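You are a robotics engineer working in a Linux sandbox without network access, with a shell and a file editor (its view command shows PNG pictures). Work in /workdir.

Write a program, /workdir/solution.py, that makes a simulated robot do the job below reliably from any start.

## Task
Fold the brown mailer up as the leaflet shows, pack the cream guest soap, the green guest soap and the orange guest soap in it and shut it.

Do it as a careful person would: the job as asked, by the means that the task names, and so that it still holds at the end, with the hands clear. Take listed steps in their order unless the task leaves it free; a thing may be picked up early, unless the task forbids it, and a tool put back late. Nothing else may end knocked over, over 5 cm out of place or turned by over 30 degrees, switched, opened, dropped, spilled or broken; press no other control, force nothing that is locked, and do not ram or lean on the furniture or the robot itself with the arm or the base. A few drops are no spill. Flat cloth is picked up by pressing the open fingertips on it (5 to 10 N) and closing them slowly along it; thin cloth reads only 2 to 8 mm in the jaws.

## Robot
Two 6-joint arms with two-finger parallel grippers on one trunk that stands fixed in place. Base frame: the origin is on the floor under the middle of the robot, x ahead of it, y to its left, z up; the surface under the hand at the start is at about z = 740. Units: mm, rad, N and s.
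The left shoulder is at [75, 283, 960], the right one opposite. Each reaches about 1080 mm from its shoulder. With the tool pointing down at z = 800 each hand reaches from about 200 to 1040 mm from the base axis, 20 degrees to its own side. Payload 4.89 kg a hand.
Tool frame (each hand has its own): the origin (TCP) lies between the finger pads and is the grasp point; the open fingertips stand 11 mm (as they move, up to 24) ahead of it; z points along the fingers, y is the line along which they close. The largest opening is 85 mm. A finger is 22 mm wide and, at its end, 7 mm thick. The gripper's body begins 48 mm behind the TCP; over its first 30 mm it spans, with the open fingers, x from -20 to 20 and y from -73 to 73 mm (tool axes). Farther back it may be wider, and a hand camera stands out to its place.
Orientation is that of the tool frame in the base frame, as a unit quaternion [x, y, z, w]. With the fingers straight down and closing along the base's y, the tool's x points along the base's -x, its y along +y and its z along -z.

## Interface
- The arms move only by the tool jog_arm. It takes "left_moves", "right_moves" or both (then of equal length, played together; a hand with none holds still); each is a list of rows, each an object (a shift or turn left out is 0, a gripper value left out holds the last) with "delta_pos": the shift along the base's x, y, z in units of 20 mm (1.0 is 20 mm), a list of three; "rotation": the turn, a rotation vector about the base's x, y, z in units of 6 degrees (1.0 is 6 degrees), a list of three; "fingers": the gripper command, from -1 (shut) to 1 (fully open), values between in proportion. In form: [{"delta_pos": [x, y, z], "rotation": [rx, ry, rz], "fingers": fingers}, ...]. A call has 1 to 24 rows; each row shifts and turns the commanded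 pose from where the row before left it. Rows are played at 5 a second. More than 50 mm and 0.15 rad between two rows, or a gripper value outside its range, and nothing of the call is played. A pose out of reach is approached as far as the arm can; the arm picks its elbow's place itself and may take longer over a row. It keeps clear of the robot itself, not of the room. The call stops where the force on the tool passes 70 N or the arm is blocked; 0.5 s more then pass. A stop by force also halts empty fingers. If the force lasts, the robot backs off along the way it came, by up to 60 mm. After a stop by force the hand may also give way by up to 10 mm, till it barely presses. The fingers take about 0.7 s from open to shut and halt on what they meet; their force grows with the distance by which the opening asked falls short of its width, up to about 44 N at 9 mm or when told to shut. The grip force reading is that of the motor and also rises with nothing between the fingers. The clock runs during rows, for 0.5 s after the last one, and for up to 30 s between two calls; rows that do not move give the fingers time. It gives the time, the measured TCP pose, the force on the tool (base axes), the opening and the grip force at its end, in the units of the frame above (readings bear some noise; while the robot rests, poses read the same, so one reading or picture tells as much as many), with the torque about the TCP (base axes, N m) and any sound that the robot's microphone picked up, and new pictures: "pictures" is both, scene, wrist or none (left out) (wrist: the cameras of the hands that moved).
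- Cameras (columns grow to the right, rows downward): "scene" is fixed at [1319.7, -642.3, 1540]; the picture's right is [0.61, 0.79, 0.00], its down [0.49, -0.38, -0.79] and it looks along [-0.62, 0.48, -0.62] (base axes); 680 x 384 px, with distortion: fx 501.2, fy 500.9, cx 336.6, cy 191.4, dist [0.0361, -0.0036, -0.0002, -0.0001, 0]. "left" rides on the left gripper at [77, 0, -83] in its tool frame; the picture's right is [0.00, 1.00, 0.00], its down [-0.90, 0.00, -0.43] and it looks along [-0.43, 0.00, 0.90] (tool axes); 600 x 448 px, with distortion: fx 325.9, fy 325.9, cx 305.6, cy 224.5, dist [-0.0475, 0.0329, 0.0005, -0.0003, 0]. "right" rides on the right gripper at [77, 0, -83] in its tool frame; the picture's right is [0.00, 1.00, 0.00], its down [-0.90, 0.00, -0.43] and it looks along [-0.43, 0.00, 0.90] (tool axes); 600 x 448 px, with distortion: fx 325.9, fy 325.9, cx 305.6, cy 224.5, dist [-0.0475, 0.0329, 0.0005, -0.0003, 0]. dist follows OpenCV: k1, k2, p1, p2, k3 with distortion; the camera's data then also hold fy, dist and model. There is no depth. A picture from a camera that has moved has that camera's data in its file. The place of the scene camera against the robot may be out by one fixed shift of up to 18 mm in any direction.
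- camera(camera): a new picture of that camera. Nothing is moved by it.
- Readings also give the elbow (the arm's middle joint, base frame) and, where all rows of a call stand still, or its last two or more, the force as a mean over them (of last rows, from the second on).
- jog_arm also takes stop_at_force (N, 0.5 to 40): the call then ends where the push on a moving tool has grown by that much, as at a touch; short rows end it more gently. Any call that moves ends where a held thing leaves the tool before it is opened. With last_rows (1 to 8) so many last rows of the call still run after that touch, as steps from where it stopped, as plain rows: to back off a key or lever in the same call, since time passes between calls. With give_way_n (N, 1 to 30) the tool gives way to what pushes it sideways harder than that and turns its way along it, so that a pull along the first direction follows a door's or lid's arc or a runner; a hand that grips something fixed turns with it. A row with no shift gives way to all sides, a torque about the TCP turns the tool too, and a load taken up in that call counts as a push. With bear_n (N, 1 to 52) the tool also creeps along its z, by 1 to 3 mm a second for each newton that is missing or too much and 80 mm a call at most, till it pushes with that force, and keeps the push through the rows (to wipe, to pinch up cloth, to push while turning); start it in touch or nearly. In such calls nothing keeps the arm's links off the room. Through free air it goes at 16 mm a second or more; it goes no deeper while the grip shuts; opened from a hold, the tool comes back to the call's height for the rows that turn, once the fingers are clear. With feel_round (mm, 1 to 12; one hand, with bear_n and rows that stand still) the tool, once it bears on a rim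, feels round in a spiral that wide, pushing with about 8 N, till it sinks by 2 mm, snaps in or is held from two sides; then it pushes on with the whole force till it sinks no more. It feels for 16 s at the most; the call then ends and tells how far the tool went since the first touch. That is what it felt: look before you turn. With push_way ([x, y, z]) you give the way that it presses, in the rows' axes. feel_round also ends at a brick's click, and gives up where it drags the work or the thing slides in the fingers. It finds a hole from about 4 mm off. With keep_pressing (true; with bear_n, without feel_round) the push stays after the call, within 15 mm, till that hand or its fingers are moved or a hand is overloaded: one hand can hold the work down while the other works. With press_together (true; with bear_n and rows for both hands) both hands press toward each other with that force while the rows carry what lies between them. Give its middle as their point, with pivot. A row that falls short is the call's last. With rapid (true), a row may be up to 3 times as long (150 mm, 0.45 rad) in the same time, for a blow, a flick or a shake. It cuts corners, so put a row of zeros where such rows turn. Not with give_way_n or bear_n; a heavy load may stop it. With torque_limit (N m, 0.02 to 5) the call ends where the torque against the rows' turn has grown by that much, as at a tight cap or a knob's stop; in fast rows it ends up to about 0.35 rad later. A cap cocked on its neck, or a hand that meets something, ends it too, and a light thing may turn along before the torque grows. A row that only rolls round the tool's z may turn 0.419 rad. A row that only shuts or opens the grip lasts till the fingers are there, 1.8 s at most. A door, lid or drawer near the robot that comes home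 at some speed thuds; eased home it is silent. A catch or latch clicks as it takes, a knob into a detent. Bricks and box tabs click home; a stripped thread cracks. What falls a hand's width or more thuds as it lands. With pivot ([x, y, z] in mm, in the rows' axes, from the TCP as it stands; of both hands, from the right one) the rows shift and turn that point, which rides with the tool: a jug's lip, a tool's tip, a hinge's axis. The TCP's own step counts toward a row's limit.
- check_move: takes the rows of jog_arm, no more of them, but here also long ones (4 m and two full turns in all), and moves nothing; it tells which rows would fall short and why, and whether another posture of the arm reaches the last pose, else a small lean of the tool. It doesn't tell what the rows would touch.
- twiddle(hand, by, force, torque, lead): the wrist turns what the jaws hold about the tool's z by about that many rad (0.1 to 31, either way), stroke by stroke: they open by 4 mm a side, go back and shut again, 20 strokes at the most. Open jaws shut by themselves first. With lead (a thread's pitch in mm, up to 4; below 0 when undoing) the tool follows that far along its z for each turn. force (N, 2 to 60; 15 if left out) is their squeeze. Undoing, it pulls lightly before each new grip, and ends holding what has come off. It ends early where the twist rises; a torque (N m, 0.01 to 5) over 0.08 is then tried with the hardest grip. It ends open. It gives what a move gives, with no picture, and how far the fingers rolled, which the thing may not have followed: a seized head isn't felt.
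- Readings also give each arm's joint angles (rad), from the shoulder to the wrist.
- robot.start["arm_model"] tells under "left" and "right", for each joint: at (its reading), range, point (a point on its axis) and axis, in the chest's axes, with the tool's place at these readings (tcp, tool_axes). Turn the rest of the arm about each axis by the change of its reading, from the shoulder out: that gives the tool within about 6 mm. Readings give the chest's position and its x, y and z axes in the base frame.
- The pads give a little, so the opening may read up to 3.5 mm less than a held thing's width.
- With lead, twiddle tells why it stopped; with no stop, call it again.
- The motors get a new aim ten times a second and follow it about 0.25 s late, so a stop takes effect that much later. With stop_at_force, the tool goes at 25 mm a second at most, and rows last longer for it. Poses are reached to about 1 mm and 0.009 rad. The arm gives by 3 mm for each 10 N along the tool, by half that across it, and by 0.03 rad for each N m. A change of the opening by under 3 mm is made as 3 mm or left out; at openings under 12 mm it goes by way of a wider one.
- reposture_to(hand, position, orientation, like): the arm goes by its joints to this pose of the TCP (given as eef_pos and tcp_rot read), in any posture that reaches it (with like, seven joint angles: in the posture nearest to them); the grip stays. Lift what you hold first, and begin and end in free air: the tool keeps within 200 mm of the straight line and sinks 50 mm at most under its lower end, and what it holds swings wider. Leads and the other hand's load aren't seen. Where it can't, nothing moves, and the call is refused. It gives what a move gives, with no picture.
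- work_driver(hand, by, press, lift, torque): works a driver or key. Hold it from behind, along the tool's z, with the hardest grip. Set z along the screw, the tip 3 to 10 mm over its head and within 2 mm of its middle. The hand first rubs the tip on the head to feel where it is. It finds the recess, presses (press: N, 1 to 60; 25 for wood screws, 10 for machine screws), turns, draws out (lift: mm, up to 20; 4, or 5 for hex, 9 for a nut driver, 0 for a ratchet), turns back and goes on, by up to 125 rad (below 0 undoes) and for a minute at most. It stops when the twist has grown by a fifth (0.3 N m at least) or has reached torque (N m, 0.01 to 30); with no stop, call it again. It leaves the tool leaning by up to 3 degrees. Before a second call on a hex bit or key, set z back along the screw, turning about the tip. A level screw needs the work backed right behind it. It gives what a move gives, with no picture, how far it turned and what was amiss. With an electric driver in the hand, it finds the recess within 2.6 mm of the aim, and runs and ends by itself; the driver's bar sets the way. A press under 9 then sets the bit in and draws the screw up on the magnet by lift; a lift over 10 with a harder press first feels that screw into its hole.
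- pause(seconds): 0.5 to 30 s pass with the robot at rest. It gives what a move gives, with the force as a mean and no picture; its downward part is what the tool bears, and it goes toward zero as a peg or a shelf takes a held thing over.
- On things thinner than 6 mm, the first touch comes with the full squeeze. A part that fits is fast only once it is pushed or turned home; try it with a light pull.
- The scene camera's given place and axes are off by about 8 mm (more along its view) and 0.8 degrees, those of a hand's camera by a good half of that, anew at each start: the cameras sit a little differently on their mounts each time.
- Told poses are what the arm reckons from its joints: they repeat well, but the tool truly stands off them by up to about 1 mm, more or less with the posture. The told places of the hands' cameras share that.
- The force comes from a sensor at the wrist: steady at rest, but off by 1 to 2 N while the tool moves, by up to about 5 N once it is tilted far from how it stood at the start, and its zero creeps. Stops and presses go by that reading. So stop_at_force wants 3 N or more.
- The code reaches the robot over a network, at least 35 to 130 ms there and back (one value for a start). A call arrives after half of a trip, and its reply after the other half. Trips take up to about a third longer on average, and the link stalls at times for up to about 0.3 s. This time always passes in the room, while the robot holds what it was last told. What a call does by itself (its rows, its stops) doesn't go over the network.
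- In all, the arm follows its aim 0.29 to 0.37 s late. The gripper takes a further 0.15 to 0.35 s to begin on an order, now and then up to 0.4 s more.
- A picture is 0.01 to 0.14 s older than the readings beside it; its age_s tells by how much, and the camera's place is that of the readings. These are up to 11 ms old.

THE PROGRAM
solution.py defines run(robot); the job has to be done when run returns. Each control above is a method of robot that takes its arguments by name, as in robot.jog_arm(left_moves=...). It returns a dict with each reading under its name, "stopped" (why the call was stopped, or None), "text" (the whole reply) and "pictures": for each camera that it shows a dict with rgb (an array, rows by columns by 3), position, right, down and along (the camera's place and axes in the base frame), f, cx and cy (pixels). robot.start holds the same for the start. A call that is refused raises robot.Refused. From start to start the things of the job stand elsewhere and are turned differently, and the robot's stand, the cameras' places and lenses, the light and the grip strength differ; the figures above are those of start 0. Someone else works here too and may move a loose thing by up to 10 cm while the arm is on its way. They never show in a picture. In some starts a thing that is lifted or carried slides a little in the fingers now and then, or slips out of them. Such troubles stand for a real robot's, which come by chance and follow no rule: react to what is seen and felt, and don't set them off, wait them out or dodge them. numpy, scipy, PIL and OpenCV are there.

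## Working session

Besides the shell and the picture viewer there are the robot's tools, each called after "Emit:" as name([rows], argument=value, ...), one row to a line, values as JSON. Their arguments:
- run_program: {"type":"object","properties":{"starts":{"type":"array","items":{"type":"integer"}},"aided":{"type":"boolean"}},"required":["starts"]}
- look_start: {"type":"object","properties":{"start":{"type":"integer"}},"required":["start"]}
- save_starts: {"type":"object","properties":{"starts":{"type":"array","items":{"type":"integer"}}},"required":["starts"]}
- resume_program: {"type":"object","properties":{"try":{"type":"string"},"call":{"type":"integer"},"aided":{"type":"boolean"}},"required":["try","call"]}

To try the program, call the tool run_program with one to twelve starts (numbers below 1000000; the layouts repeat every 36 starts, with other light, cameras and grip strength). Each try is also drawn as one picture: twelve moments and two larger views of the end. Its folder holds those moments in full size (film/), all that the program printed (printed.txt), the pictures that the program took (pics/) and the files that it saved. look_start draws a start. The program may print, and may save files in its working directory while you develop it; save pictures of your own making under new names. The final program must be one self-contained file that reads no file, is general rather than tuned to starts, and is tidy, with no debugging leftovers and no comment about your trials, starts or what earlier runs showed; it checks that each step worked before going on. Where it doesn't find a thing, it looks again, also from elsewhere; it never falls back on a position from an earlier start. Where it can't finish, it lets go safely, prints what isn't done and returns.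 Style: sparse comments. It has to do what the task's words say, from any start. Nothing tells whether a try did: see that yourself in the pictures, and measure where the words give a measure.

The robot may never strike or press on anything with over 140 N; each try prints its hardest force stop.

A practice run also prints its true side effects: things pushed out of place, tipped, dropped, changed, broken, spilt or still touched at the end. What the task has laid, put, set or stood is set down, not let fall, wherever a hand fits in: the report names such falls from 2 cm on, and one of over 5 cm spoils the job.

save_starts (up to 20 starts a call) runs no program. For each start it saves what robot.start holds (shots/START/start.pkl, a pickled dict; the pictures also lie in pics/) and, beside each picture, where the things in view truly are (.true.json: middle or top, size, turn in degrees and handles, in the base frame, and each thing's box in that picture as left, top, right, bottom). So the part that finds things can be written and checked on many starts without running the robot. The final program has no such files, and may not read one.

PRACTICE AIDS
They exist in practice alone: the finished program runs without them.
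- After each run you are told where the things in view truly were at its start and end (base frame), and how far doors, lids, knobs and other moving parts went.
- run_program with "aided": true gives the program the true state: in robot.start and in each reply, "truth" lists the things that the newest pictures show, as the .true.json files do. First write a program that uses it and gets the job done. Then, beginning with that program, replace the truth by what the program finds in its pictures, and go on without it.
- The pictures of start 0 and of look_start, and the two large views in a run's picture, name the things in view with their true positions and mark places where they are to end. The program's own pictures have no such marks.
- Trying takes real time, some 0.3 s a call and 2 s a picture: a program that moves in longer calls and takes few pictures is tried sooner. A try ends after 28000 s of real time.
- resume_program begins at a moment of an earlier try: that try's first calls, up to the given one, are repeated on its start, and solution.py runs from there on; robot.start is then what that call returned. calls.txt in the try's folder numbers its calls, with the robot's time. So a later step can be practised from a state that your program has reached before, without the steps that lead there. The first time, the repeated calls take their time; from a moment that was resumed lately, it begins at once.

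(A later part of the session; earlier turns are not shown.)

```bash
cd /workdir; cat dev/src/g_plan.py; sed -n 1,340p dev/src/h_job.py
```

```text
# ---------------------------------------------------------------- where to work

# Footprints as (rear, front, half width)
FLAT_SHAPE = [(-58, 58, 211), (-220, 108, 147)]
WALLED_SHAPE = [(-58, 58, 211), (-70, 70, 147)]
BOX_SHAPE = [(-62, 62, 100)]


def flat_poses():
    ways = [pinching_flap(20, 40, -15), pinching_flap(114, 10, -15), fingertip(118, 0, 0, -24, 0), ABOVE]
    return [(RIGHT, way) for way in ways] + [(LEFT, way) for way in (BEFORE_BACK, ON_SIDE, *ROUND[:2])]


def side_poses(side):
    ways = [*EARS['back ear'][:6], *EARS['front ear'][:5], jaws(185, 185, 20), jaws(80, 80, 20),
            fingertip(218, 0, 90, 0, -90), ON_WALL]
    return [(side, way) for way in ways] + [(-side, ON_FLOOR), (RIGHT, raised(ABOVE, 330))]


def last_poses():
    ways = [shifted(WING[0], y=50, z=20), WING[0], WING[2], shifted(WING[3], y=30)]
    return ([(side, way) for side in NAME for way in ways] + [(LEFT, way) for way in (ON_WALL, *SLOTS)]
            + [(RIGHT, UPRIGHT_ON_WALL), (RIGHT, raised(ABOVE, 330))])


class Room:
    """The table's near edge, the leaflet on the right and the low things around the blank."""

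    def __init__(self, edge, things, place):
        self.edge, self.things, self.start = edge, things, place
        right = things[(things[:, 1] < place[1] - 100) & (things[:, 0] < place[0] + 60)]
        self.leaflet = right[(right @ [0.4, 1]).argmax()] if len(right) > 100 else vec(0, -1000)
        left = things[things[:, 1] > place[1] + 100]
        self.tray = np.median(left, 0) if len(left) > 100 else place[:2] + [-50, 350]
        # The leaflet is a tent, 265 mm high and 190 mm deep.
        self.tent = cKDTree(np.vstack([np.linspace((foot, 0), (-124, 265), 40) for foot in (0, -190)])
                            + [self.leaflet[0], TABLE])

    def lane(self, x, y, shape, margin=25):
        """The range of y near y in which the mailer fits at x; a single value where it is tight."""
        low, high = -np.inf, np.inf
        for rear, front, half in shape:
            beside = self.things[(self.things[:, 0] > x + rear - margin) & (self.things[:, 0] < x + front + margin), 1]
            low = max(low, beside[beside < y].max(initial=-np.inf) + half + margin)
            high = min(high, beside[beside > y].min(initial=np.inf) - half - margin)
        return (low, high) if low < high else ((low + high) / 2,) * 2

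    def route(self, start, goal, shape):
        """Places on the way to the goal: along the gap between the things, and across where it is widest."""
        if goal[0] > start[0]:
            return self.route(goal, start, shape)[::-1]
        places, y = [], start[1]
        for x in np.linspace(start[0], goal[0], int((start[0] - goal[0]) / 12) + 2):
            y = np.clip(min(y + 4, max(goal[1], y)), *self.lane(x, y, shape))
            places.append(vec(x, y, 0))
        last = np.clip(goal[1], *self.lane(x, y, shape))
        return places + [vec(x, step, 0) for step in np.linspace(y, last, int(abs(last - y) / 20) + 2)[1:]]

    def flat_place(self, start):
        """Within easy reach of both arms, with as much room at the sides as there is."""
        def merit(goal):
            place = self.route(start, goal, FLAT_SHAPE)[-1]
            aside = abs(place[1] - start[1] - 30) + abs(place[0] - 620) / 2
            return min(self.margin(place, flat_poses(), FLAT_SHAPE), 20) - 0.05 * aside

        xs = np.arange(start[0] - 20, min(self.edge + 140, start[0] - 21), -15)
        return max(((x, start[1] + y) for x in xs for y in (30, 60, 90)), key=merit)

    def margin(self, place, poses, shape):
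        """The least room in mm that the arms have to their limits and the leaflet, and the mailer to other things."""
        x, y = (self.things - place[:2]).T
        margins = [np.hypot(np.maximum(0, np.maximum(rear - x, x - front)), np.maximum(0, np.abs(y) - half))
                   .min(initial=99) - 12 for rear, front, half in shape]
        for side, way in poses:
            way = in_base(mirrored(way, side), place)
            heading, stretch, balls = arm_joints(side, way)
            margins += [stretch - 152, 810 - stretch, 5 * (175 - abs(way[3] - heading))]
            if side == RIGHT:
                beside = np.maximum(balls[:, 1] - self.leaflet[1], 0)
                margins.append(np.hypot(self.tent.query(balls[:, [0, 2]])[0], beside).min() - 44)
        return min(margins)

    def best_place(self, now, poses, shape):
        """A place near the table's edge that suits the poses; the present one if it will do."""
        def merit(place):
            return min(self.margin(place, poses, shape), 30) - 0.02 * np.linalg.norm(place[:2] - now[:2])

        best = max((vec(self.edge + x, y, 0) for x in (58, 90, 120, 160) for y in range(-100, 300, 12)), key=merit)
        return now if abs(now[2]) < 4 and merit(now) > merit(best) - 8 else best

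# ---------------------------------------------------------------- the job

class Job:
    def __init__(self, robot):
        self.hands = Hands(robot)
        self.angles = {}
        self.room = None
        self.last_seen = {}
        self.sides = {LEFT: 'flat', RIGHT: 'flat'}
        self.clicks_before = {}
        self.lid_tried = False

    @property
    def place(self):
        return self.hands.place

    # ---- looking

    def view_from(self, side, way):
        self.hands.travel(side, way)
        return self.hands.view(side)

    def search(self, view, angles):
        return search_mailer(view, self.place[:2], 144, self.place[2] + np.arange(-48, 49, 8), angles)[1]

    def refit(self, views, loose=(), calibrate=False, least=40):
        """Updates the mailer's place and angles from the views, allowing for its having been moved."""
        def best(fits):
            return max(fits, key=lambda fit: len(fit[2]))

        start = best(fit_mailer(views, start, self.angles)
                     for start in (self.place, self.search(views[0], self.angles)))[0]
        guesses = [self.angles] + [{**self.angles, name: self.angles.get(name, 0) + change}
                                   for name in loose[:not calibrate] for change in (-7, 7)]
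        place, angles, points = best(fit_mailer(views, start, guess, loose, calibrate) for guess in guesses)
        if len(points) < least:
            return False
        self.hands.place, self.angles = place, angles
        return True

    def look(self, side, loose=(), ways=(ABOVE, BEHIND), calibrate=False):
        for aside in (None, 0, 120, -80):
            if aside is not None:
                self.hands.place = self.search(self.view_from(side, (-140, aside, 400, 0, 0, 0, 85)), self.angles)
            views = [self.view_from(side, way) for way in ways]
            if self.refit(views, loose, calibrate, 250 if calibrate else 40):
                return views
        raise Trouble('the mailer is not to be seen')

    def inspect(self, loose=()):
        views = self.look(RIGHT, loose)
        self.hands.park(RIGHT)
        return views

    def stands(self, view, name, least):
        """Whether a small panel is seen to be folded by at least that angle."""
        self.angles[name] = edge_angle(view, self.place, self.angles, name)
        return self.angles[name] >= least

    def card_reach(self, view, direction):
        """How far from the middle of the box the card hides the table in a direction."""
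        distances = np.arange(60 + 40 * abs(cos_sin(direction)[1]), 230, 2)
        lines = [[turned(vec(d, aside, 0, 0, 0, 0, 0), direction)[:3] for aside in range(-30, 31, 10)] for d in distances]
        card = np.median(sample(view.brown, view.project(placed(lines, self.place))), 1) > view.table + 0.08
        return distances[np.argmin([*card[:-1], False])]

    def find_mailer(self):
        hands = self.hands
        pictures = hands.robot.start['pictures']
        views = [View(pictures['right'], hands.mounts[RIGHT]), View(pictures['scene'], np.zeros(6))]
        hands.go(left=[raised(hands.here(LEFT), 400)], right=[raised(hands.here(RIGHT), 400)])
        for spot in (None, None, (520, -150), (520, 100), (650, -350)):
            view = views.pop(0) if views else self.view_from(RIGHT, vec(*spot, 400, 0, 0, 0, 85))
            score, place = search_mailer(view, (780, -120), 300, np.arange(-40, 41, 10), {})
            if score > 1.0:
                hands.place = fit_mailer([view], place, {})[0]
                return
        raise Trouble('the mailer is not to be seen')

    def survey(self):
        hands = self.hands
        self.find_mailer()
        hands.go(left=[(-330, 380, 400, 0, 0, 0, 0)])
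        self.look(RIGHT, ways=ROUND, calibrate=True)
        for back in (330, 400):
            hands.go(left=[(-back, 380, 400, 0, 0, 0, 0)], right=[(-back, 20, 400, 0, 0, 0, 0)], settle=1)
            views = [hands.view(side) for side in (RIGHT, LEFT)]
            self.refit(views[:1])
            fit_mailer(views[1:], self.place, {}, calibrate=True, known=True)
            edge, things = survey_table(views, self.place)
            if edge is not None:
                self.room = Room(edge, things, self.place)
                self.last_seen = dict.fromkeys(SOAPS, self.room.tray)
                return True
        raise Trouble('the edge of the table is not to be seen')

    # ---- moving the mailer

    def pinch(self, side, ways):
        """Shuts the fingers on the last waypoint; tells whether they hold card."""
        self.hands.go(**{NAME[side]: ways}, settle=4)
        return 1.2 < self.hands.width(side) < 6

    def drag(self, grip, places):
        hands = self.hands
        hands.go(right=[in_box(in_base(grip, place), self.place) for place in places], settle=1)
        hands.place = places[-1]
        hands.go(right=[opened(grip, 44)], settle=3)
        hands.go(right=[raised(opened(grip, 44), 120)])

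    def make_room(self, poses, shape):
        """Slides the mailer by its front wall to where the arms can take the poses."""
        grip = vec(57, 28, 34, 90, 0, 0, 0)
        goal = self.room.best_place(self.place, poses, shape)
        if goal is not self.place:
            self.hands.travel(RIGHT, opened(grip, 44))
            if self.pinch(RIGHT, [opened(grip, 20), grip]):
                self.drag(grip, self.room.route(self.place, goal, shape))
            else:
                self.hands.go(right=[opened(grip, 44)], settle=2)
            self.inspect()
        return self.room.best_place(self.place, poses, shape) is self.place

    # ---- folding

    def lift_panel(self, side, finger, crease, length, beyond=()):
        """Lifts a short panel by friction on its edge, then gets under it and follows it up.

        finger(distance, z) gives the waypoint at a distance from the middle of the box.
        """
        def arc(angle, inside=1.5):
            c, s = cos_sin(angle)
            if angle > 90:
                return finger(crease + (length - 8) * c + 1.5 * s, 1.5 + (length - 8) * s)
            return finger(crease + (length - inside) * c + 1.5 * s, np.clip((length + 1.5) * s - 8, 1, length - 8))

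        def go(ways, **options):
            self.hands.go(**{NAME[side]: ways}, **options)

        def push():
            return (self.hands.force(side) - rest) @ (finger(1, 0) - finger(0, 0))[:3]

        def meet_edge(inside, force):
            """Slides slowly along the table into the edge; gives how far inside it to aim for that force."""
            go([finger(edge + 8, 4)], step=15)
            go([finger(edge + 8, -1), finger(edge - inside, -1)], step=1.5, settle=1)
            return np.clip(inside + (force - push()) / 2.8, 0, 14)

        edge, inside = crease + length, 5.5
        go([finger(edge + 10, 10)], settle=1)
        rest = self.hands.force(side)
        for force in (20, 24, 28):
            inside = meet_edge(inside, force)
            go([finger(*(length - inside - 0.02 * a) * vec(*cos_sin(a)) + [crease, -(a == 0)])
                for a in (0, 0, 5, 10, 15, 20, 25, 30, 34)], step=15, settle=5)
            lifted = push() > 5
            go([finger(edge + 10, 30)], step=15)
            if lifted:
                break
        inside = meet_edge(inside, 18)
        if push() > 7:
            outward = in_base(finger(1, 0), self.place) - in_base(finger(0, 0), self.place)
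            felt = (self.hands.measured(side) - in_base(finger(edge, 0), self.place)) @ outward
            self.hands.place, inside = self.place + felt * outward[:3], inside + felt
        go([arc(angle, inside) for angle in (0, 12, 20, 30, 45, 60, 75, 90, *beyond)], step=12)
        if beyond:
            self.hands.wait(4)
        go([arc(angle) for angle in (90, 70, 45)] + [finger(edge + 2, 30), finger(edge + 6, 80)])

    def hold(self, side, way, force, push=(0, 0), height=240.0):
        way = mirrored(way, side)
        self.hands.travel(side, shifted(way, 10 * np.sign(way[4]), z=100), height)
        self.hands.hold(side, way, force, push)

    def let_go(self, side):
        here = self.hands.here(side)
        self.hands.go(**{NAME[side]: [shifted(here, z=40), shifted(here, *np.radians(here[4:6]) * 90, 120)]})
        self.hands.park(side)

    def pinch_flap(self, y):
        back = self.angles.get('back', 0)
        grip = pinching_flap(back, 90 - back, y)
        self.hands.travel(RIGHT, shifted(opened(grip, 60), -12), grip[2] + 60)
        return self.pinch(RIGHT, [shifted(opened(grip, 40), -6), opened(grip, 20), grip])

    def bring_blank(self):
        """Turns up the flap as a handle and draws the blank to where both arms reach it well."""
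        hands = self.hands

        def finger(distance, z):
            return fingertip(distance, z, 180, -40, 0)

        hands.go(right=[(-275, 40, 290, 0, 0, 0, 0), finger(275, 170)])
        hands.travel(LEFT, shifted(ON_LID, y=60, z=120), 120)
        self.refit([hands.view(RIGHT)])
        self.hold(LEFT, ON_LID, 45, (-9, 0), 120)
        self.refit([hands.view(RIGHT)])
        hands.travel(RIGHT, finger(275, 70), 70)
        self.lift_panel(RIGHT, finger, 218.5, 46.5)
        held = self.pinch_flap(35)
        hands.go(left=[raised(ON_LID, 10), shifted(ON_LID, 35, 45, 45)], step=20)
        self.let_go(LEFT)
        if held:
            places = self.room.route(self.place, self.room.flat_place(self.place), FLAT_SHAPE)
            self.drag(pinching_flap(0, 90, 35), places)
            self.angles['flap'] = 54
        hands.park(RIGHT)
        if held:
            self.look(LEFT, ['flap'], ROUND, calibrate=True)
        return held

    def raise_back_wall(self):
        """Pulling the flap along an arc keeps the lid straight, so that the wall's crease is the one to give."""
        hands = self.hands
        self.hold(LEFT, BEFORE_BACK, 45, (4, 0))
        held = self.pinch_flap(15)
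        if held:
            arc = [(0, 70), (10, 55), (20, 40), (30, 35), (45, 30), (60, 25), (75, 20), (90, 15), (100, 15), (114, 10)]
            hands.go(right=[pinching_flap(back, flap, 15, 164) for back, flap in arc
                            if back >= self.angles.get('back', 0)], step=25)
            hands.wait(6)
            hands.go(right=[pinching_flap(back, 15, 15) for back in (100, 85, 70, 64)])
            self.angles.update(back=56, flap=25)
        hands.go(right=[opened(hands.here(RIGHT), 44)], settle=3)
        hands.go(right=[raised(hands.here(RIGHT), 240)])
        self.let_go(LEFT)
        self.inspect(['back', 'lid', 'flap'])
        return held and self.angles['back'] > 40

    def overfold(self, direction, y, lean, first):
        def way(angle):
            return on_long_wall(angle, direction, y, lean * np.clip((135 - angle) / 35, 0, 1))

        self.hands.go(right=[way(angle) for angle in (first, 105, 120, 130, 140, 155)], step=10)
        self.hands.wait(8)
        self.hands.go(right=[way(angle) for angle in (140, 130, 120, 105, first)], step=15)

    def raise_front_wall(self):
        hands = self.hands

        def finger(distance, z):
            return fingertip(distance, z, 0, 24, 0)

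        hands.travel(RIGHT, shifted(finger(118, 130), y=-64))
        self.hold(LEFT, BEHIND_FRONT, 45, (9, 0))
        hands.go(right=[finger(118, 70)])
        self.lift_panel(RIGHT, finger, 56.5, 51.5)
        hands.go(right=[finger(110, 30)])
        self.overfold(0, 24, 0, 75)
        hands.go(right=[finger(85, 70), shifted(finger(85, 130), y=-64)])
        self.let_go(LEFT)
        self.angles['front'] = 88
        self.inspect(['back', 'lid', 'flap', 'front'])
        return self.angles['front'] > 76

    def square_back_wall(self):
        hands = self.hands
        hands.travel(RIGHT, vec(-220, 55, 20, 0, -10, 0, 0), 260)
        self.hold(LEFT, ON_SIDE, 45)
        hands.go(right=[(-100, 55, 20, 0, -10, 0, 0)], step=20)
        self.overfold(180, 55, 10, 92)
        hands.go(right=[(-130, 55, 40, 0, -10, 0, 0), (-150, 20, 270, 0, 0, 0, 0)])
        self.let_go(LEFT)
        self.angles['back'] = 88
        self.inspect(['back', 'front'])
        return self.angles['back'] > 78

    def fold_ears(self, side):
        hands = self.hands
        self.hold(-side, ON_FLOOR, 45)
        ears = {f'{NAME[side]} {name}': ways for name, ways in EARS.items()}
        for name, ways in ears.items():
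            if self.angles.get(name, 0) >= 70:
                continue
            hands.travel(side, mirrored(backed(ways[0], 55), side), 80)
            hands.move(side, ways[:1])
            hands.move(side, ways[1:], step=15)
            hands.wait(7)
            hands.move(side, [*ways[-2:-5:-1], shifted(ways[-4], y=14), shifted(ways[-4], 10, 50, 70)], step=20)
            self.angles[name] = 88
        hands.park(side)
        self.let_go(-side)
        view = self.inspect(['back', 'front'])[0]
        return all([self.stands(view, name, 70) for name in ears])

    def move_jaws(self, side, *ways, **options):
        self.hands.move(side, [jaws(*way) for way in ways], **options)

    def raise_side(self, side):
        """The inner wall is turned up as a handle, and the outer wall is drawn up by it."""
        hands = self.hands

        def finger(distance, z):
            return mirrored(fingertip(distance, z, 90, 0, -90), side)

        if self.sides[-side] == 'flat':
            # Pressing the ears down draws the long walls square, which leaves room for the wall top.
            self.press_wall(side, ON_EARS)
            hands.move(side, [shifted(ON_EARS, 10, 20, 60)])
        hands.travel(side, finger(218, 70), 120)
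        self.lift_panel(side, finger, 158, 50, [110])
        self.move_jaws(side, (140, 205, 80), (140, 205, 22))
        held = self.pinch(side, [mirrored(jaws(*way), side) for way in ((143, 180, 24), (148, 168, 26), (158, 158, 28))])
        if not held:
            self.move_jaws(side, (140, 205, 28), (140, 205, 120))
            return False
        arc = [vec(98, 28) + 60 * vec(*cos_sin(angle)) for angle in (15, 30, 45, 60, 75, 92)]
        self.move_jaws(side, *[(y, y, z) for y, z in arc], step=12)
        hands.wait(6)
        self.move_jaws(side, (80, 130, 82), settle=3)
        self.move_jaws(side, (95, 145, 125))
        return True

    def crease_top(self, side):
        """Pushes the raised side over, presses just inside the wall top's crease and opens the jaws astride it."""
        self.move_jaws(side, (185, 185, 125), (185, 185, 68))
        self.move_jaws(side, (125, 125, 68), (104, 104, 67), step=15)
        self.move_jaws(side, (96, 96, 64), (92, 92, 58), (92, 92, 42), step=4, settle=1)
        self.hands.wait(6)
        self.move_jaws(side, (92, 92, 60))
        self.move_jaws(side, (84, 104, 60), (78, 120, 60), (75, 135, 60), settle=2)
        self.move_jaws(side, (75, 135, 52, 12), (62, 102, 49, 12), step=6)

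    def catch_side(self, side):
        """Gets astride a side that has sprung open again."""
        self.hands.travel(side, mirrored(jaws(103, 172, 100, 25), side), 100)
        self.move_jaws(side, (100, 169, 50, 25), (80, 125, 51, 25), (68, 102, 47, 25), step=8)

    def roll_side(self, side):
        """Rolls the inner wall over the ears, squeezes it flat and draws it down till its tabs click."""
        hands = self.hands
        clicks = hands.clicks
        self.move_jaws(side, (60, 102, 40), step=6, settle=2)
        self.move_jaws(side, (65, 100, 29), step=4, settle=2)
        self.move_jaws(side, (76, 100, 20), (76, 100, 13), step=4, settle=2)
        self.move_jaws(side, (94.5, 94.5, 13), step=4, settle=4)
        if hands.width(side) > 11:
            self.move_jaws(side, (94.5, 94.5, 19), step=3, settle=2)
        flat = hands.width(side) < 11
        for depth in (14, 19, 22):
```

```bash
cd /workdir; sed -n 340,700p dev/src/h_job.py; cat dev/leafchk.py dev/leafchk2.py
```

```text
        for depth in (14, 19, 22):
            if flat and hands.clicks == clicks:
                self.move_jaws(side, (94.5, 94.5, hands.measured(side)[2] - TABLE - depth), step=2, settle=3)
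        z = hands.measured(side)[2] - TABLE
        # A wall that springs back would jam against a finger that rises close to it.
        inner = 75 if hands.clicks > clicks else 42
        self.move_jaws(side, (94.5, 94.5, z), (inner, 114, z + 3), settle=3)
        self.move_jaws(side, (inner, 114, 110), (130, 170, 130))

    def press_wall(self, side, way):
        self.hands.travel(side, mirrored(shifted(way, 10, 20, 60), side), 120)
        self.hands.move(side, [shifted(way, z=8)])
        self.hands.move(side, [shifted(way, z=-16)], step=4, settle=1)

    def see_side(self, side):
        """Whether a side lies flat, has sprung open or stands rolled."""
        views = self.inspect()
        reach = self.card_reach(views[0], 90 * side)
        state = 'rolled' if reach < 132 else 'open' if reach < 185 else 'flat'
        self.take_side_as(side, state)
        self.refit(views, ['back', 'front'])
        return state

    def take_side_as(self, side, state):
        angles = {'rolled': (89.5, 80, 99), 'open': (50, 50, 55), 'flat': (0, 0, 0)}[state]
        self.angles.update(zip((f'{NAME[side]} {name}' for name in ('outer wall', 'wall top', 'inner wall')), angles))

    def fold_side(self, side):
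        hands = self.hands
        state, clicks = self.sides[side] or self.see_side(side), self.clicks_before.setdefault(side, hands.clicks)
        self.sides[side] = None
        if hands.clicks == clicks:
            self.hold(-side, ON_FLOOR, 32)
            if state == 'rolled':
                self.press_wall(side, UPRIGHT_ON_WALL)
                hands.wait(3)
                hands.move(side, [shifted(UPRIGHT_ON_WALL, 10, 20, 60)])
            elif state == 'open':
                self.catch_side(side)
                self.roll_side(side)
            elif self.raise_side(side):
                self.crease_top(side)
                self.roll_side(side)
            if hands.clicks > clicks:
                self.take_side_as(side, 'rolled')
            hands.park(side)
            self.let_go(-side)
        self.sides[side] = self.see_side(side)
        return self.sides[side] == 'rolled' and hands.clicks > clicks

    # ---- packing

    def in_mailer(self, soap):
        """The soap's place in the box frame, or None if it lies outside."""
        x, y, _, yaw = in_box(vec(*soap[:2], 0, soap[2], 0, 0, 0), self.place)[:4]
        return vec(x, y, (yaw + 90) % 180 - 90) if abs(x) < 56 and abs(y) < 90 else None

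    def contents(self, colours):
        """The soaps that are seen in the box."""
        view = self.look(LEFT, ways=[ABOVE])[0]
        found = {colour: find_packed(view, colour, self.place) for colour in colours}
        return {colour: soap for colour, (score, soap) in found.items()
                if score > 0.35 and self.in_mailer(soap) is not None}

    def spot_soap(self, colour):
        """Looks from above where it was last, then all round."""
        near, tray = self.last_seen[colour], self.room.tray
        for spot in (near, tray, near + [0, -150], near + [0, 150], near + [-150, 0], self.place[:2] + [150, 0]):
            way = vec(max(spot[0] - 20, 400), np.clip(spot[1], self.place[1] - 50, 480), TABLE + 300, 0, 0, 0, 85)
            score, soap = find_soap(self.view_from(LEFT, in_box(within_reach(way), self.place)), colour, spot, 240)
            if score > 0.42 and self.in_mailer(soap) is None:
                return soap
        raise Trouble(f'the {colour} soap is not to be seen')

    def holding_soap(self):
        return 15 < self.hands.aim[LEFT][6] < self.hands.width(LEFT) - 6

    def approach(self, colour, soap, endwise):
        """Gives the grip, or None. The last look is from just above, as the soap may be moved meanwhile."""
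        hands = self.hands
        grip = soap_grip(soap, np.degrees(np.arctan2(soap[1] - 420, soap[0] - 60)) - 45, endwise)
        hands.go(left=[in_box(within_reach(backed(grip, 230)), self.place)])
        for _ in range(3):
            hands.arrive(LEFT, [in_box(within_reach(backed(grip, 110)), self.place)])
            score, seen = find_soap(hands.view(LEFT), colour, soap[:2], 130)
            if score < 0.35:
                break
            moved, soap = np.linalg.norm(seen[:2] - soap[:2]), seen
            self.last_seen[colour], grip = soap[:2], soap_grip(soap, grip[3], endwise)
            if moved < 20:
                return in_box(grip, self.place)
        return None

    def lower(self, way, force):
        """Down to the waypoint or to a touch; gives where the hand is then."""
        try:
            self.hands.go(left=[way], step=8, carrying=True, stop_at_force=force)
        except Blocked:
            pass
        return self.hands.here(LEFT)

    def grasp(self, grip, width):
        """Gives the grip as it was taken, or None."""
        hands = self.hands
        hands.go(left=[backed(grip, max(hands.here(LEFT)[2] - 10, 60) / 2 + 20)])
        reached = self.lower(grip, 10)
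        if reached[2] > grip[2] + 1:
            reached = backed(reached, 3)
        hands.go(left=[opened(reached, width - 12)], settle=3)
        if abs(hands.width(LEFT) - width) < 5:
            return hands.here(LEFT)
        hands.go(left=[reached, reached, backed(reached, 90)])
        return None

    def release(self):
        hands = self.hands
        way = opened(hands.here(LEFT), hands.width(LEFT) + 8)
        hands.go(left=[way], settle=3)
        hands.go(left=[backed(way, 30)], step=10)
        hands.go(left=[backed(way, 110)])

    def carry(self, ways):
        return self.hands.go(left=ways, step=25, carrying=True) and self.holding_soap()

    def carry_to_front(self, grip, y, yaw):
        """Low over the table, round the box."""
        ways = [backed(grip, 34)]
        height, pitch = ways[0][2], -grip[4:6] @ cos_sin(grip[3])
        for spot, turn in (((max(grip[0], 135), grip[1]), grip[3]), ((135, y), yaw)):
            ways.append(shifted(turned(vec(0, 0, height, 0, -pitch, 0, grip[6]), turn), *spot))
        return self.carry(ways if grip[0] < 130 else ways[::2])

    def set_down(self):
        self.lower(raised(self.hands.here(LEFT), 8), 6)
        self.release()

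    def insert(self, slot, z):
        """Lowers the soap, feeling to both sides if it lands on something; gives how far above z it stays."""
        hands = self.hands
        hands.arrive(LEFT, [hands.here(LEFT)])
        high = self.lower(slot, 8)[2] - z
        for aside in (4, -4, 0):
            if high > 6 and self.holding_soap():
                way = shifted(slot, y=aside)
                self.carry([backed(way, z + high + 6 - slot[2])])
                high = self.lower(way, 8)[2] - z
        return high

    def stow(self, grip, slot, boxed):
        """Takes the held soap to its slot. If it meets something on the way in, it is set down before the box."""
        hands = self.hands
        extra, pitch = grip[2] - 11, -grip[4:6] @ cos_sin(grip[3])
        slot = vec(*slot[:4], pitch, slot[5], grip[6])
        over = backed(slot, 84 + extra - slot[2])
        before = vec(135, slot[1], 80 + extra, -180, pitch, 0, grip[6])
        if boxed:
            arrived = self.carry([backed(grip, 40), backed(slot, 34 + extra)])
        else:
            arrived = self.carry_to_front(grip, slot[1], -180) and self.carry([before, over])
        if arrived and self.insert(slot, slot[2] + extra) > 14 and self.holding_soap():
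            self.carry([over, before])
            self.set_down()
        else:
            self.release()

    def pack(self, colour, slot):
        """A soap that is hemmed in is taken by its ends and moved to the free table first."""
        hands = self.hands
        hemmed, soap = False, self.contents([colour]).get(colour)
        for _ in range(8):
            boxed = soap is not None
            if boxed:
                x, y, yaw = self.in_mailer(soap)
                if hemmed or abs(x - slot[0]) < 11 and abs(y - slot[1]) < 5 and abs(yaw) < 8:
                    return True
                grip = vec(x, y, 11, yaw - 180, 8, np.clip(-y / 4.3, -12, 12), 56)
                hands.travel(LEFT, backed(grip, 200))
            else:
                grip = self.approach(colour, self.spot_soap(colour), hemmed)
            if grip is not None:
                endwise = grip[6] > 80
                grip = self.grasp(grip, 70 if endwise else 46)
                hemmed = grip is None and not endwise
            if grip is not None:
                if not endwise:
                    self.stow(grip, slot, boxed)
                elif self.carry_to_front(grip, 0, -90):
                    self.set_down()
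                else:
                    self.release()
                self.last_seen[colour] = hands.aim[LEFT][:2]
            hands.go(left=[in_box(within_reach(backed(hands.aim[LEFT], TABLE + 250 - hands.aim[LEFT][2])), self.place)])
            soap = self.contents([colour]).get(colour)
        return False

    def pack_between(self, colour):
        others = self.contents([other for other in SOAPS if other != colour])
        middle = np.mean([self.in_mailer(soap)[1] for soap in others.values()]) if len(others) == 2 else 0
        return self.pack(colour, shifted(SLOTS[2], y=middle))

    # ---- shutting

    def fold_wing(self, side):
        hands = self.hands
        hands.park(LEFT)
        self.press_wall(-side, UPRIGHT_ON_WALL if side == LEFT else ON_WALL)
        hands.travel(side, mirrored(shifted(WING[0], y=50, z=20), side))
        hands.move(side, WING, step=15)
        hands.wait(7)
        hands.move(side, [*WING[-2:-5:-1], shifted(WING[-4], y=30), shifted(WING[-4], 10, 50, 60)], step=20)
        hands.park(side)
        self.let_go(-side)
        name = NAME[side] + ' wing'
        self.angles[name] = 88
        return self.stands(self.inspect(['lid'])[0], name, 75)

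    def fold_flap(self, lid, flap):
        """Folds the flap down by its edge and keeps a finger on it while the jaws open over the lid."""
        hands = self.hands
        if lid > 25:
            ways = [shifted(tucking(lid, angle, 46.5, 0, 90, 85), -2, 0, -8) for angle in np.linspace(flap, 112, 8)]
            hands.travel(RIGHT, shifted(ways[0], 12))
            return hands.go(right=ways, step=6)
        first = tucking(lid, flap - 12, 46.5, ahead=1.5)
        hands.travel(RIGHT, shifted(first, z=15))
        hands.go(right=[first] + [tucking(lid + a, max(f, flap + 5), 46.5, ahead=1.5)
                                  for a, f in ((0, flap + 10), (0, 50), (2, 65), (6, 80))], step=10)
        hands.go(right=[tucking(8, 80, 40, 9, 90)])
        hands.go(right=[tucking(8, 80, 39, 9, 90, opening) for opening in (8, 16, 24, 32, 40, 48, 55)], settle=1)

    def tuck_flap(self, lid):
        """Brings the lid down. Jaws that are forced apart have lost the flap and would wedge the box."""
        for way in TUCK:
            if way[0] > lid + 6:
                self.hands.go(right=[tucking(*way, 90, 55)], step=6)
                if self.hands.width(RIGHT) > 60:
                    self.hands.blocked = RIGHT
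                    raise Blocked('the flap has slipped from under the finger')

    def see_lid(self):
        """Whether the lid is shut; if not, how it and the flap stand."""
        self.angles.update(lid=90, flap=89)
        views = self.inspect()
        guesses = [{**self.angles, 'lid': lid, 'flap': flap}
                   for lid, flap in ((0, 28), (10, 50), (30, 50), (50, 46), (55, 65), (75, 95), (90, 85))]
        fits = [fit_mailer(views, start, guess, ['lid', 'flap'])
                for guess in guesses for start in (self.place, self.search(views[0], guess))]
        self.hands.place, self.angles, _ = max(fits, key=lambda fit: len(fit[2]))
        return self.angles['lid'] > 82 and self.card_reach(views[0], 0) < 85

    def shut_lid(self):
        """One finger holds the flap well under while the other brings the lid down and presses it home."""
        hands = self.hands
        if self.lid_tried and self.see_lid():
            return True
        self.lid_tried = True
        lid, flap = self.angles['lid'] + self.angles['back'] - 90, self.angles['flap']
        self.press_wall(LEFT, ON_WALL)
        if lid > 68 and flap > 80:
            hands.travel(RIGHT, vec(52, 0, 100, 90, 0, 0, 55))
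        else:
            self.fold_flap(lid, flap)
            self.tuck_flap(lid)
        hands.go(right=[(52, 0, 70, 90, 0, 0, 55), (52, 0, 50, 90, 0, 0, 55)], step=4, settle=1)
        hands.wait(10)
        hands.go(right=[(52, 0, 150, 90, 0, 0, 55)])
        self.let_go(LEFT)
        return self.see_lid()

    # ---- the whole job

    def withdraw(self):
        """Lets go of whatever is held and takes both hands up, the way they came."""
        hands = self.hands
        if self.holding_soap():
            self.set_down()
        for side in (hands.blocked, -hands.blocked):
            way = hands.here(side)
            if hands.width(side) > way[6] + 1.5:
                way = opened(way, min(hands.width(side) + 30, 85))
            for _ in range(3):
                try:
                    hands.go(**{NAME[side]: [way, way, backed(way, np.clip(220 - way[2], 0, 150))]}, step=20)
                    break
                except Blocked:
                    way = hands.here(side)

    def attempt(self, step, *arguments):
        for _ in range(4):
            try:
                if step(*arguments):
                    return
            except Blocked:
                self.withdraw()
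                self.hands.park(LEFT)
                self.inspect()
        raise Trouble('it did not come out right in four attempts')

    def steps(self):
        yield 'finding the mailer', self.survey
        yield 'drawing the blank near', self.bring_blank
        yield 'raising the back wall', self.raise_back_wall
        yield 'raising the front wall', self.raise_front_wall
        yield 'squaring the back wall', self.square_back_wall
        for side in (RIGHT, LEFT):
            yield f'making room on the {NAME[side]}', self.make_room, side_poses(side), WALLED_SHAPE
            yield f'folding the {NAME[side]} ears in', self.fold_ears, side
            yield f'rolling the {NAME[side]} wall', self.fold_side, side
        yield 'making room for packing', self.make_room, last_poses(), BOX_SHAPE
        yield 'packing the cream soap', self.pack, 'cream', SLOTS[0]
        yield 'packing the green soap', self.pack, 'green', SLOTS[1]
        yield 'packing the orange soap', self.pack_between, 'orange'
        for side in (LEFT, RIGHT):
            yield f'folding the {NAME[side]} wing', self.fold_wing, side
        yield 'shutting the lid', self.shut_lid


def run(robot):
    job = Job(robot)
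    steps = list(job.steps())
    for i, (name, *step) in enumerate(steps):
        try:
            job.attempt(*step)
        except (Trouble, robot.Refused) as trouble:
            print(f'Stopped at {name}: {trouble}. Not done: ' + ', '.join(step[0] for step in steps[i:]) + '.')
            job.withdraw()
            return
    print('The mailer is folded, holds the three soaps and is shut.')
import sys; sys.path.insert(0,'/workdir/dev')
import kin
exec(open('/workdir/dev/harness.py').read())
def clear(w,place,leaf):
    P,R=tool_pose(in_base(w,place)); R=R.as_matrix(); A=kin.ik('right',P,R); z=R[:,2]
    tent=np.vstack([np.linspace((f,0),(-124,265),40) for f in(0,-190)])+[leaf[0],TABLE]
    out=[]
    for a,b,r in kin.caps(A)+[(P-83*z+77*R[:,0],P-100*z+60*R[:,0],28)]:
        p=kin.segpts(a,b,20); d=np.hypot(cKDTree(tent).query(p[:,[0,2]])[0],np.maximum(p[:,1]-leaf[1],0))-r; out.append(d.min())
    return np.array(out)
if __name__=='__main__':
  for name,place,leaf in (('215',(453,69,0),(568,-261)),('179',(420,67,0),(568,-261)),('157',(430,19,0),(441+96-14,-337))):
    _print(name)
    ways=[raised(shifted(WING[0],y=50,z=20),330),raised(shifted(WING[0],y=50,z=20),220),shifted(WING[0],y=50,z=20),*WING,shifted(WING[-4],y=30),shifted(WING[-4],10,50,60),raised(shifted(WING[-4],10,50,60),240),raised(shifted(WING[-4],10,50,60),330)]
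    for w in ways: _print(vec(*w).round(), clear(mirrored(w,RIGHT),place,leaf).round())
exec(open('/workdir/dev/leafchk.py').read().split("if __name__")[0])
for name,place,leaf in (('215',(453,69,0),(568,-261)),('179',(420,67,0),(568,-261)),('157',(430,19,0),(523,-337))):
    _print(name)
    for a,b in zip(WING[1:5],WING[2:6]):
      for w in (vec(*a),(vec(*a)+b)/2):
        P,R=tool_pose(in_base(mirrored(w,RIGHT),place)); A=kin.ik('right',P,R.as_matrix()); o=vec(leaf[0]-124,leaf[1],1005)
        _print(w.round(),'w1',(A['w1']-o).round(),'w1i',(A['w1i']-o).round(),'w2',(A['w2']-o).round(),'el',(A['el']-o).round(),clear(mirrored(w,RIGHT),place,leaf).min().round())
```

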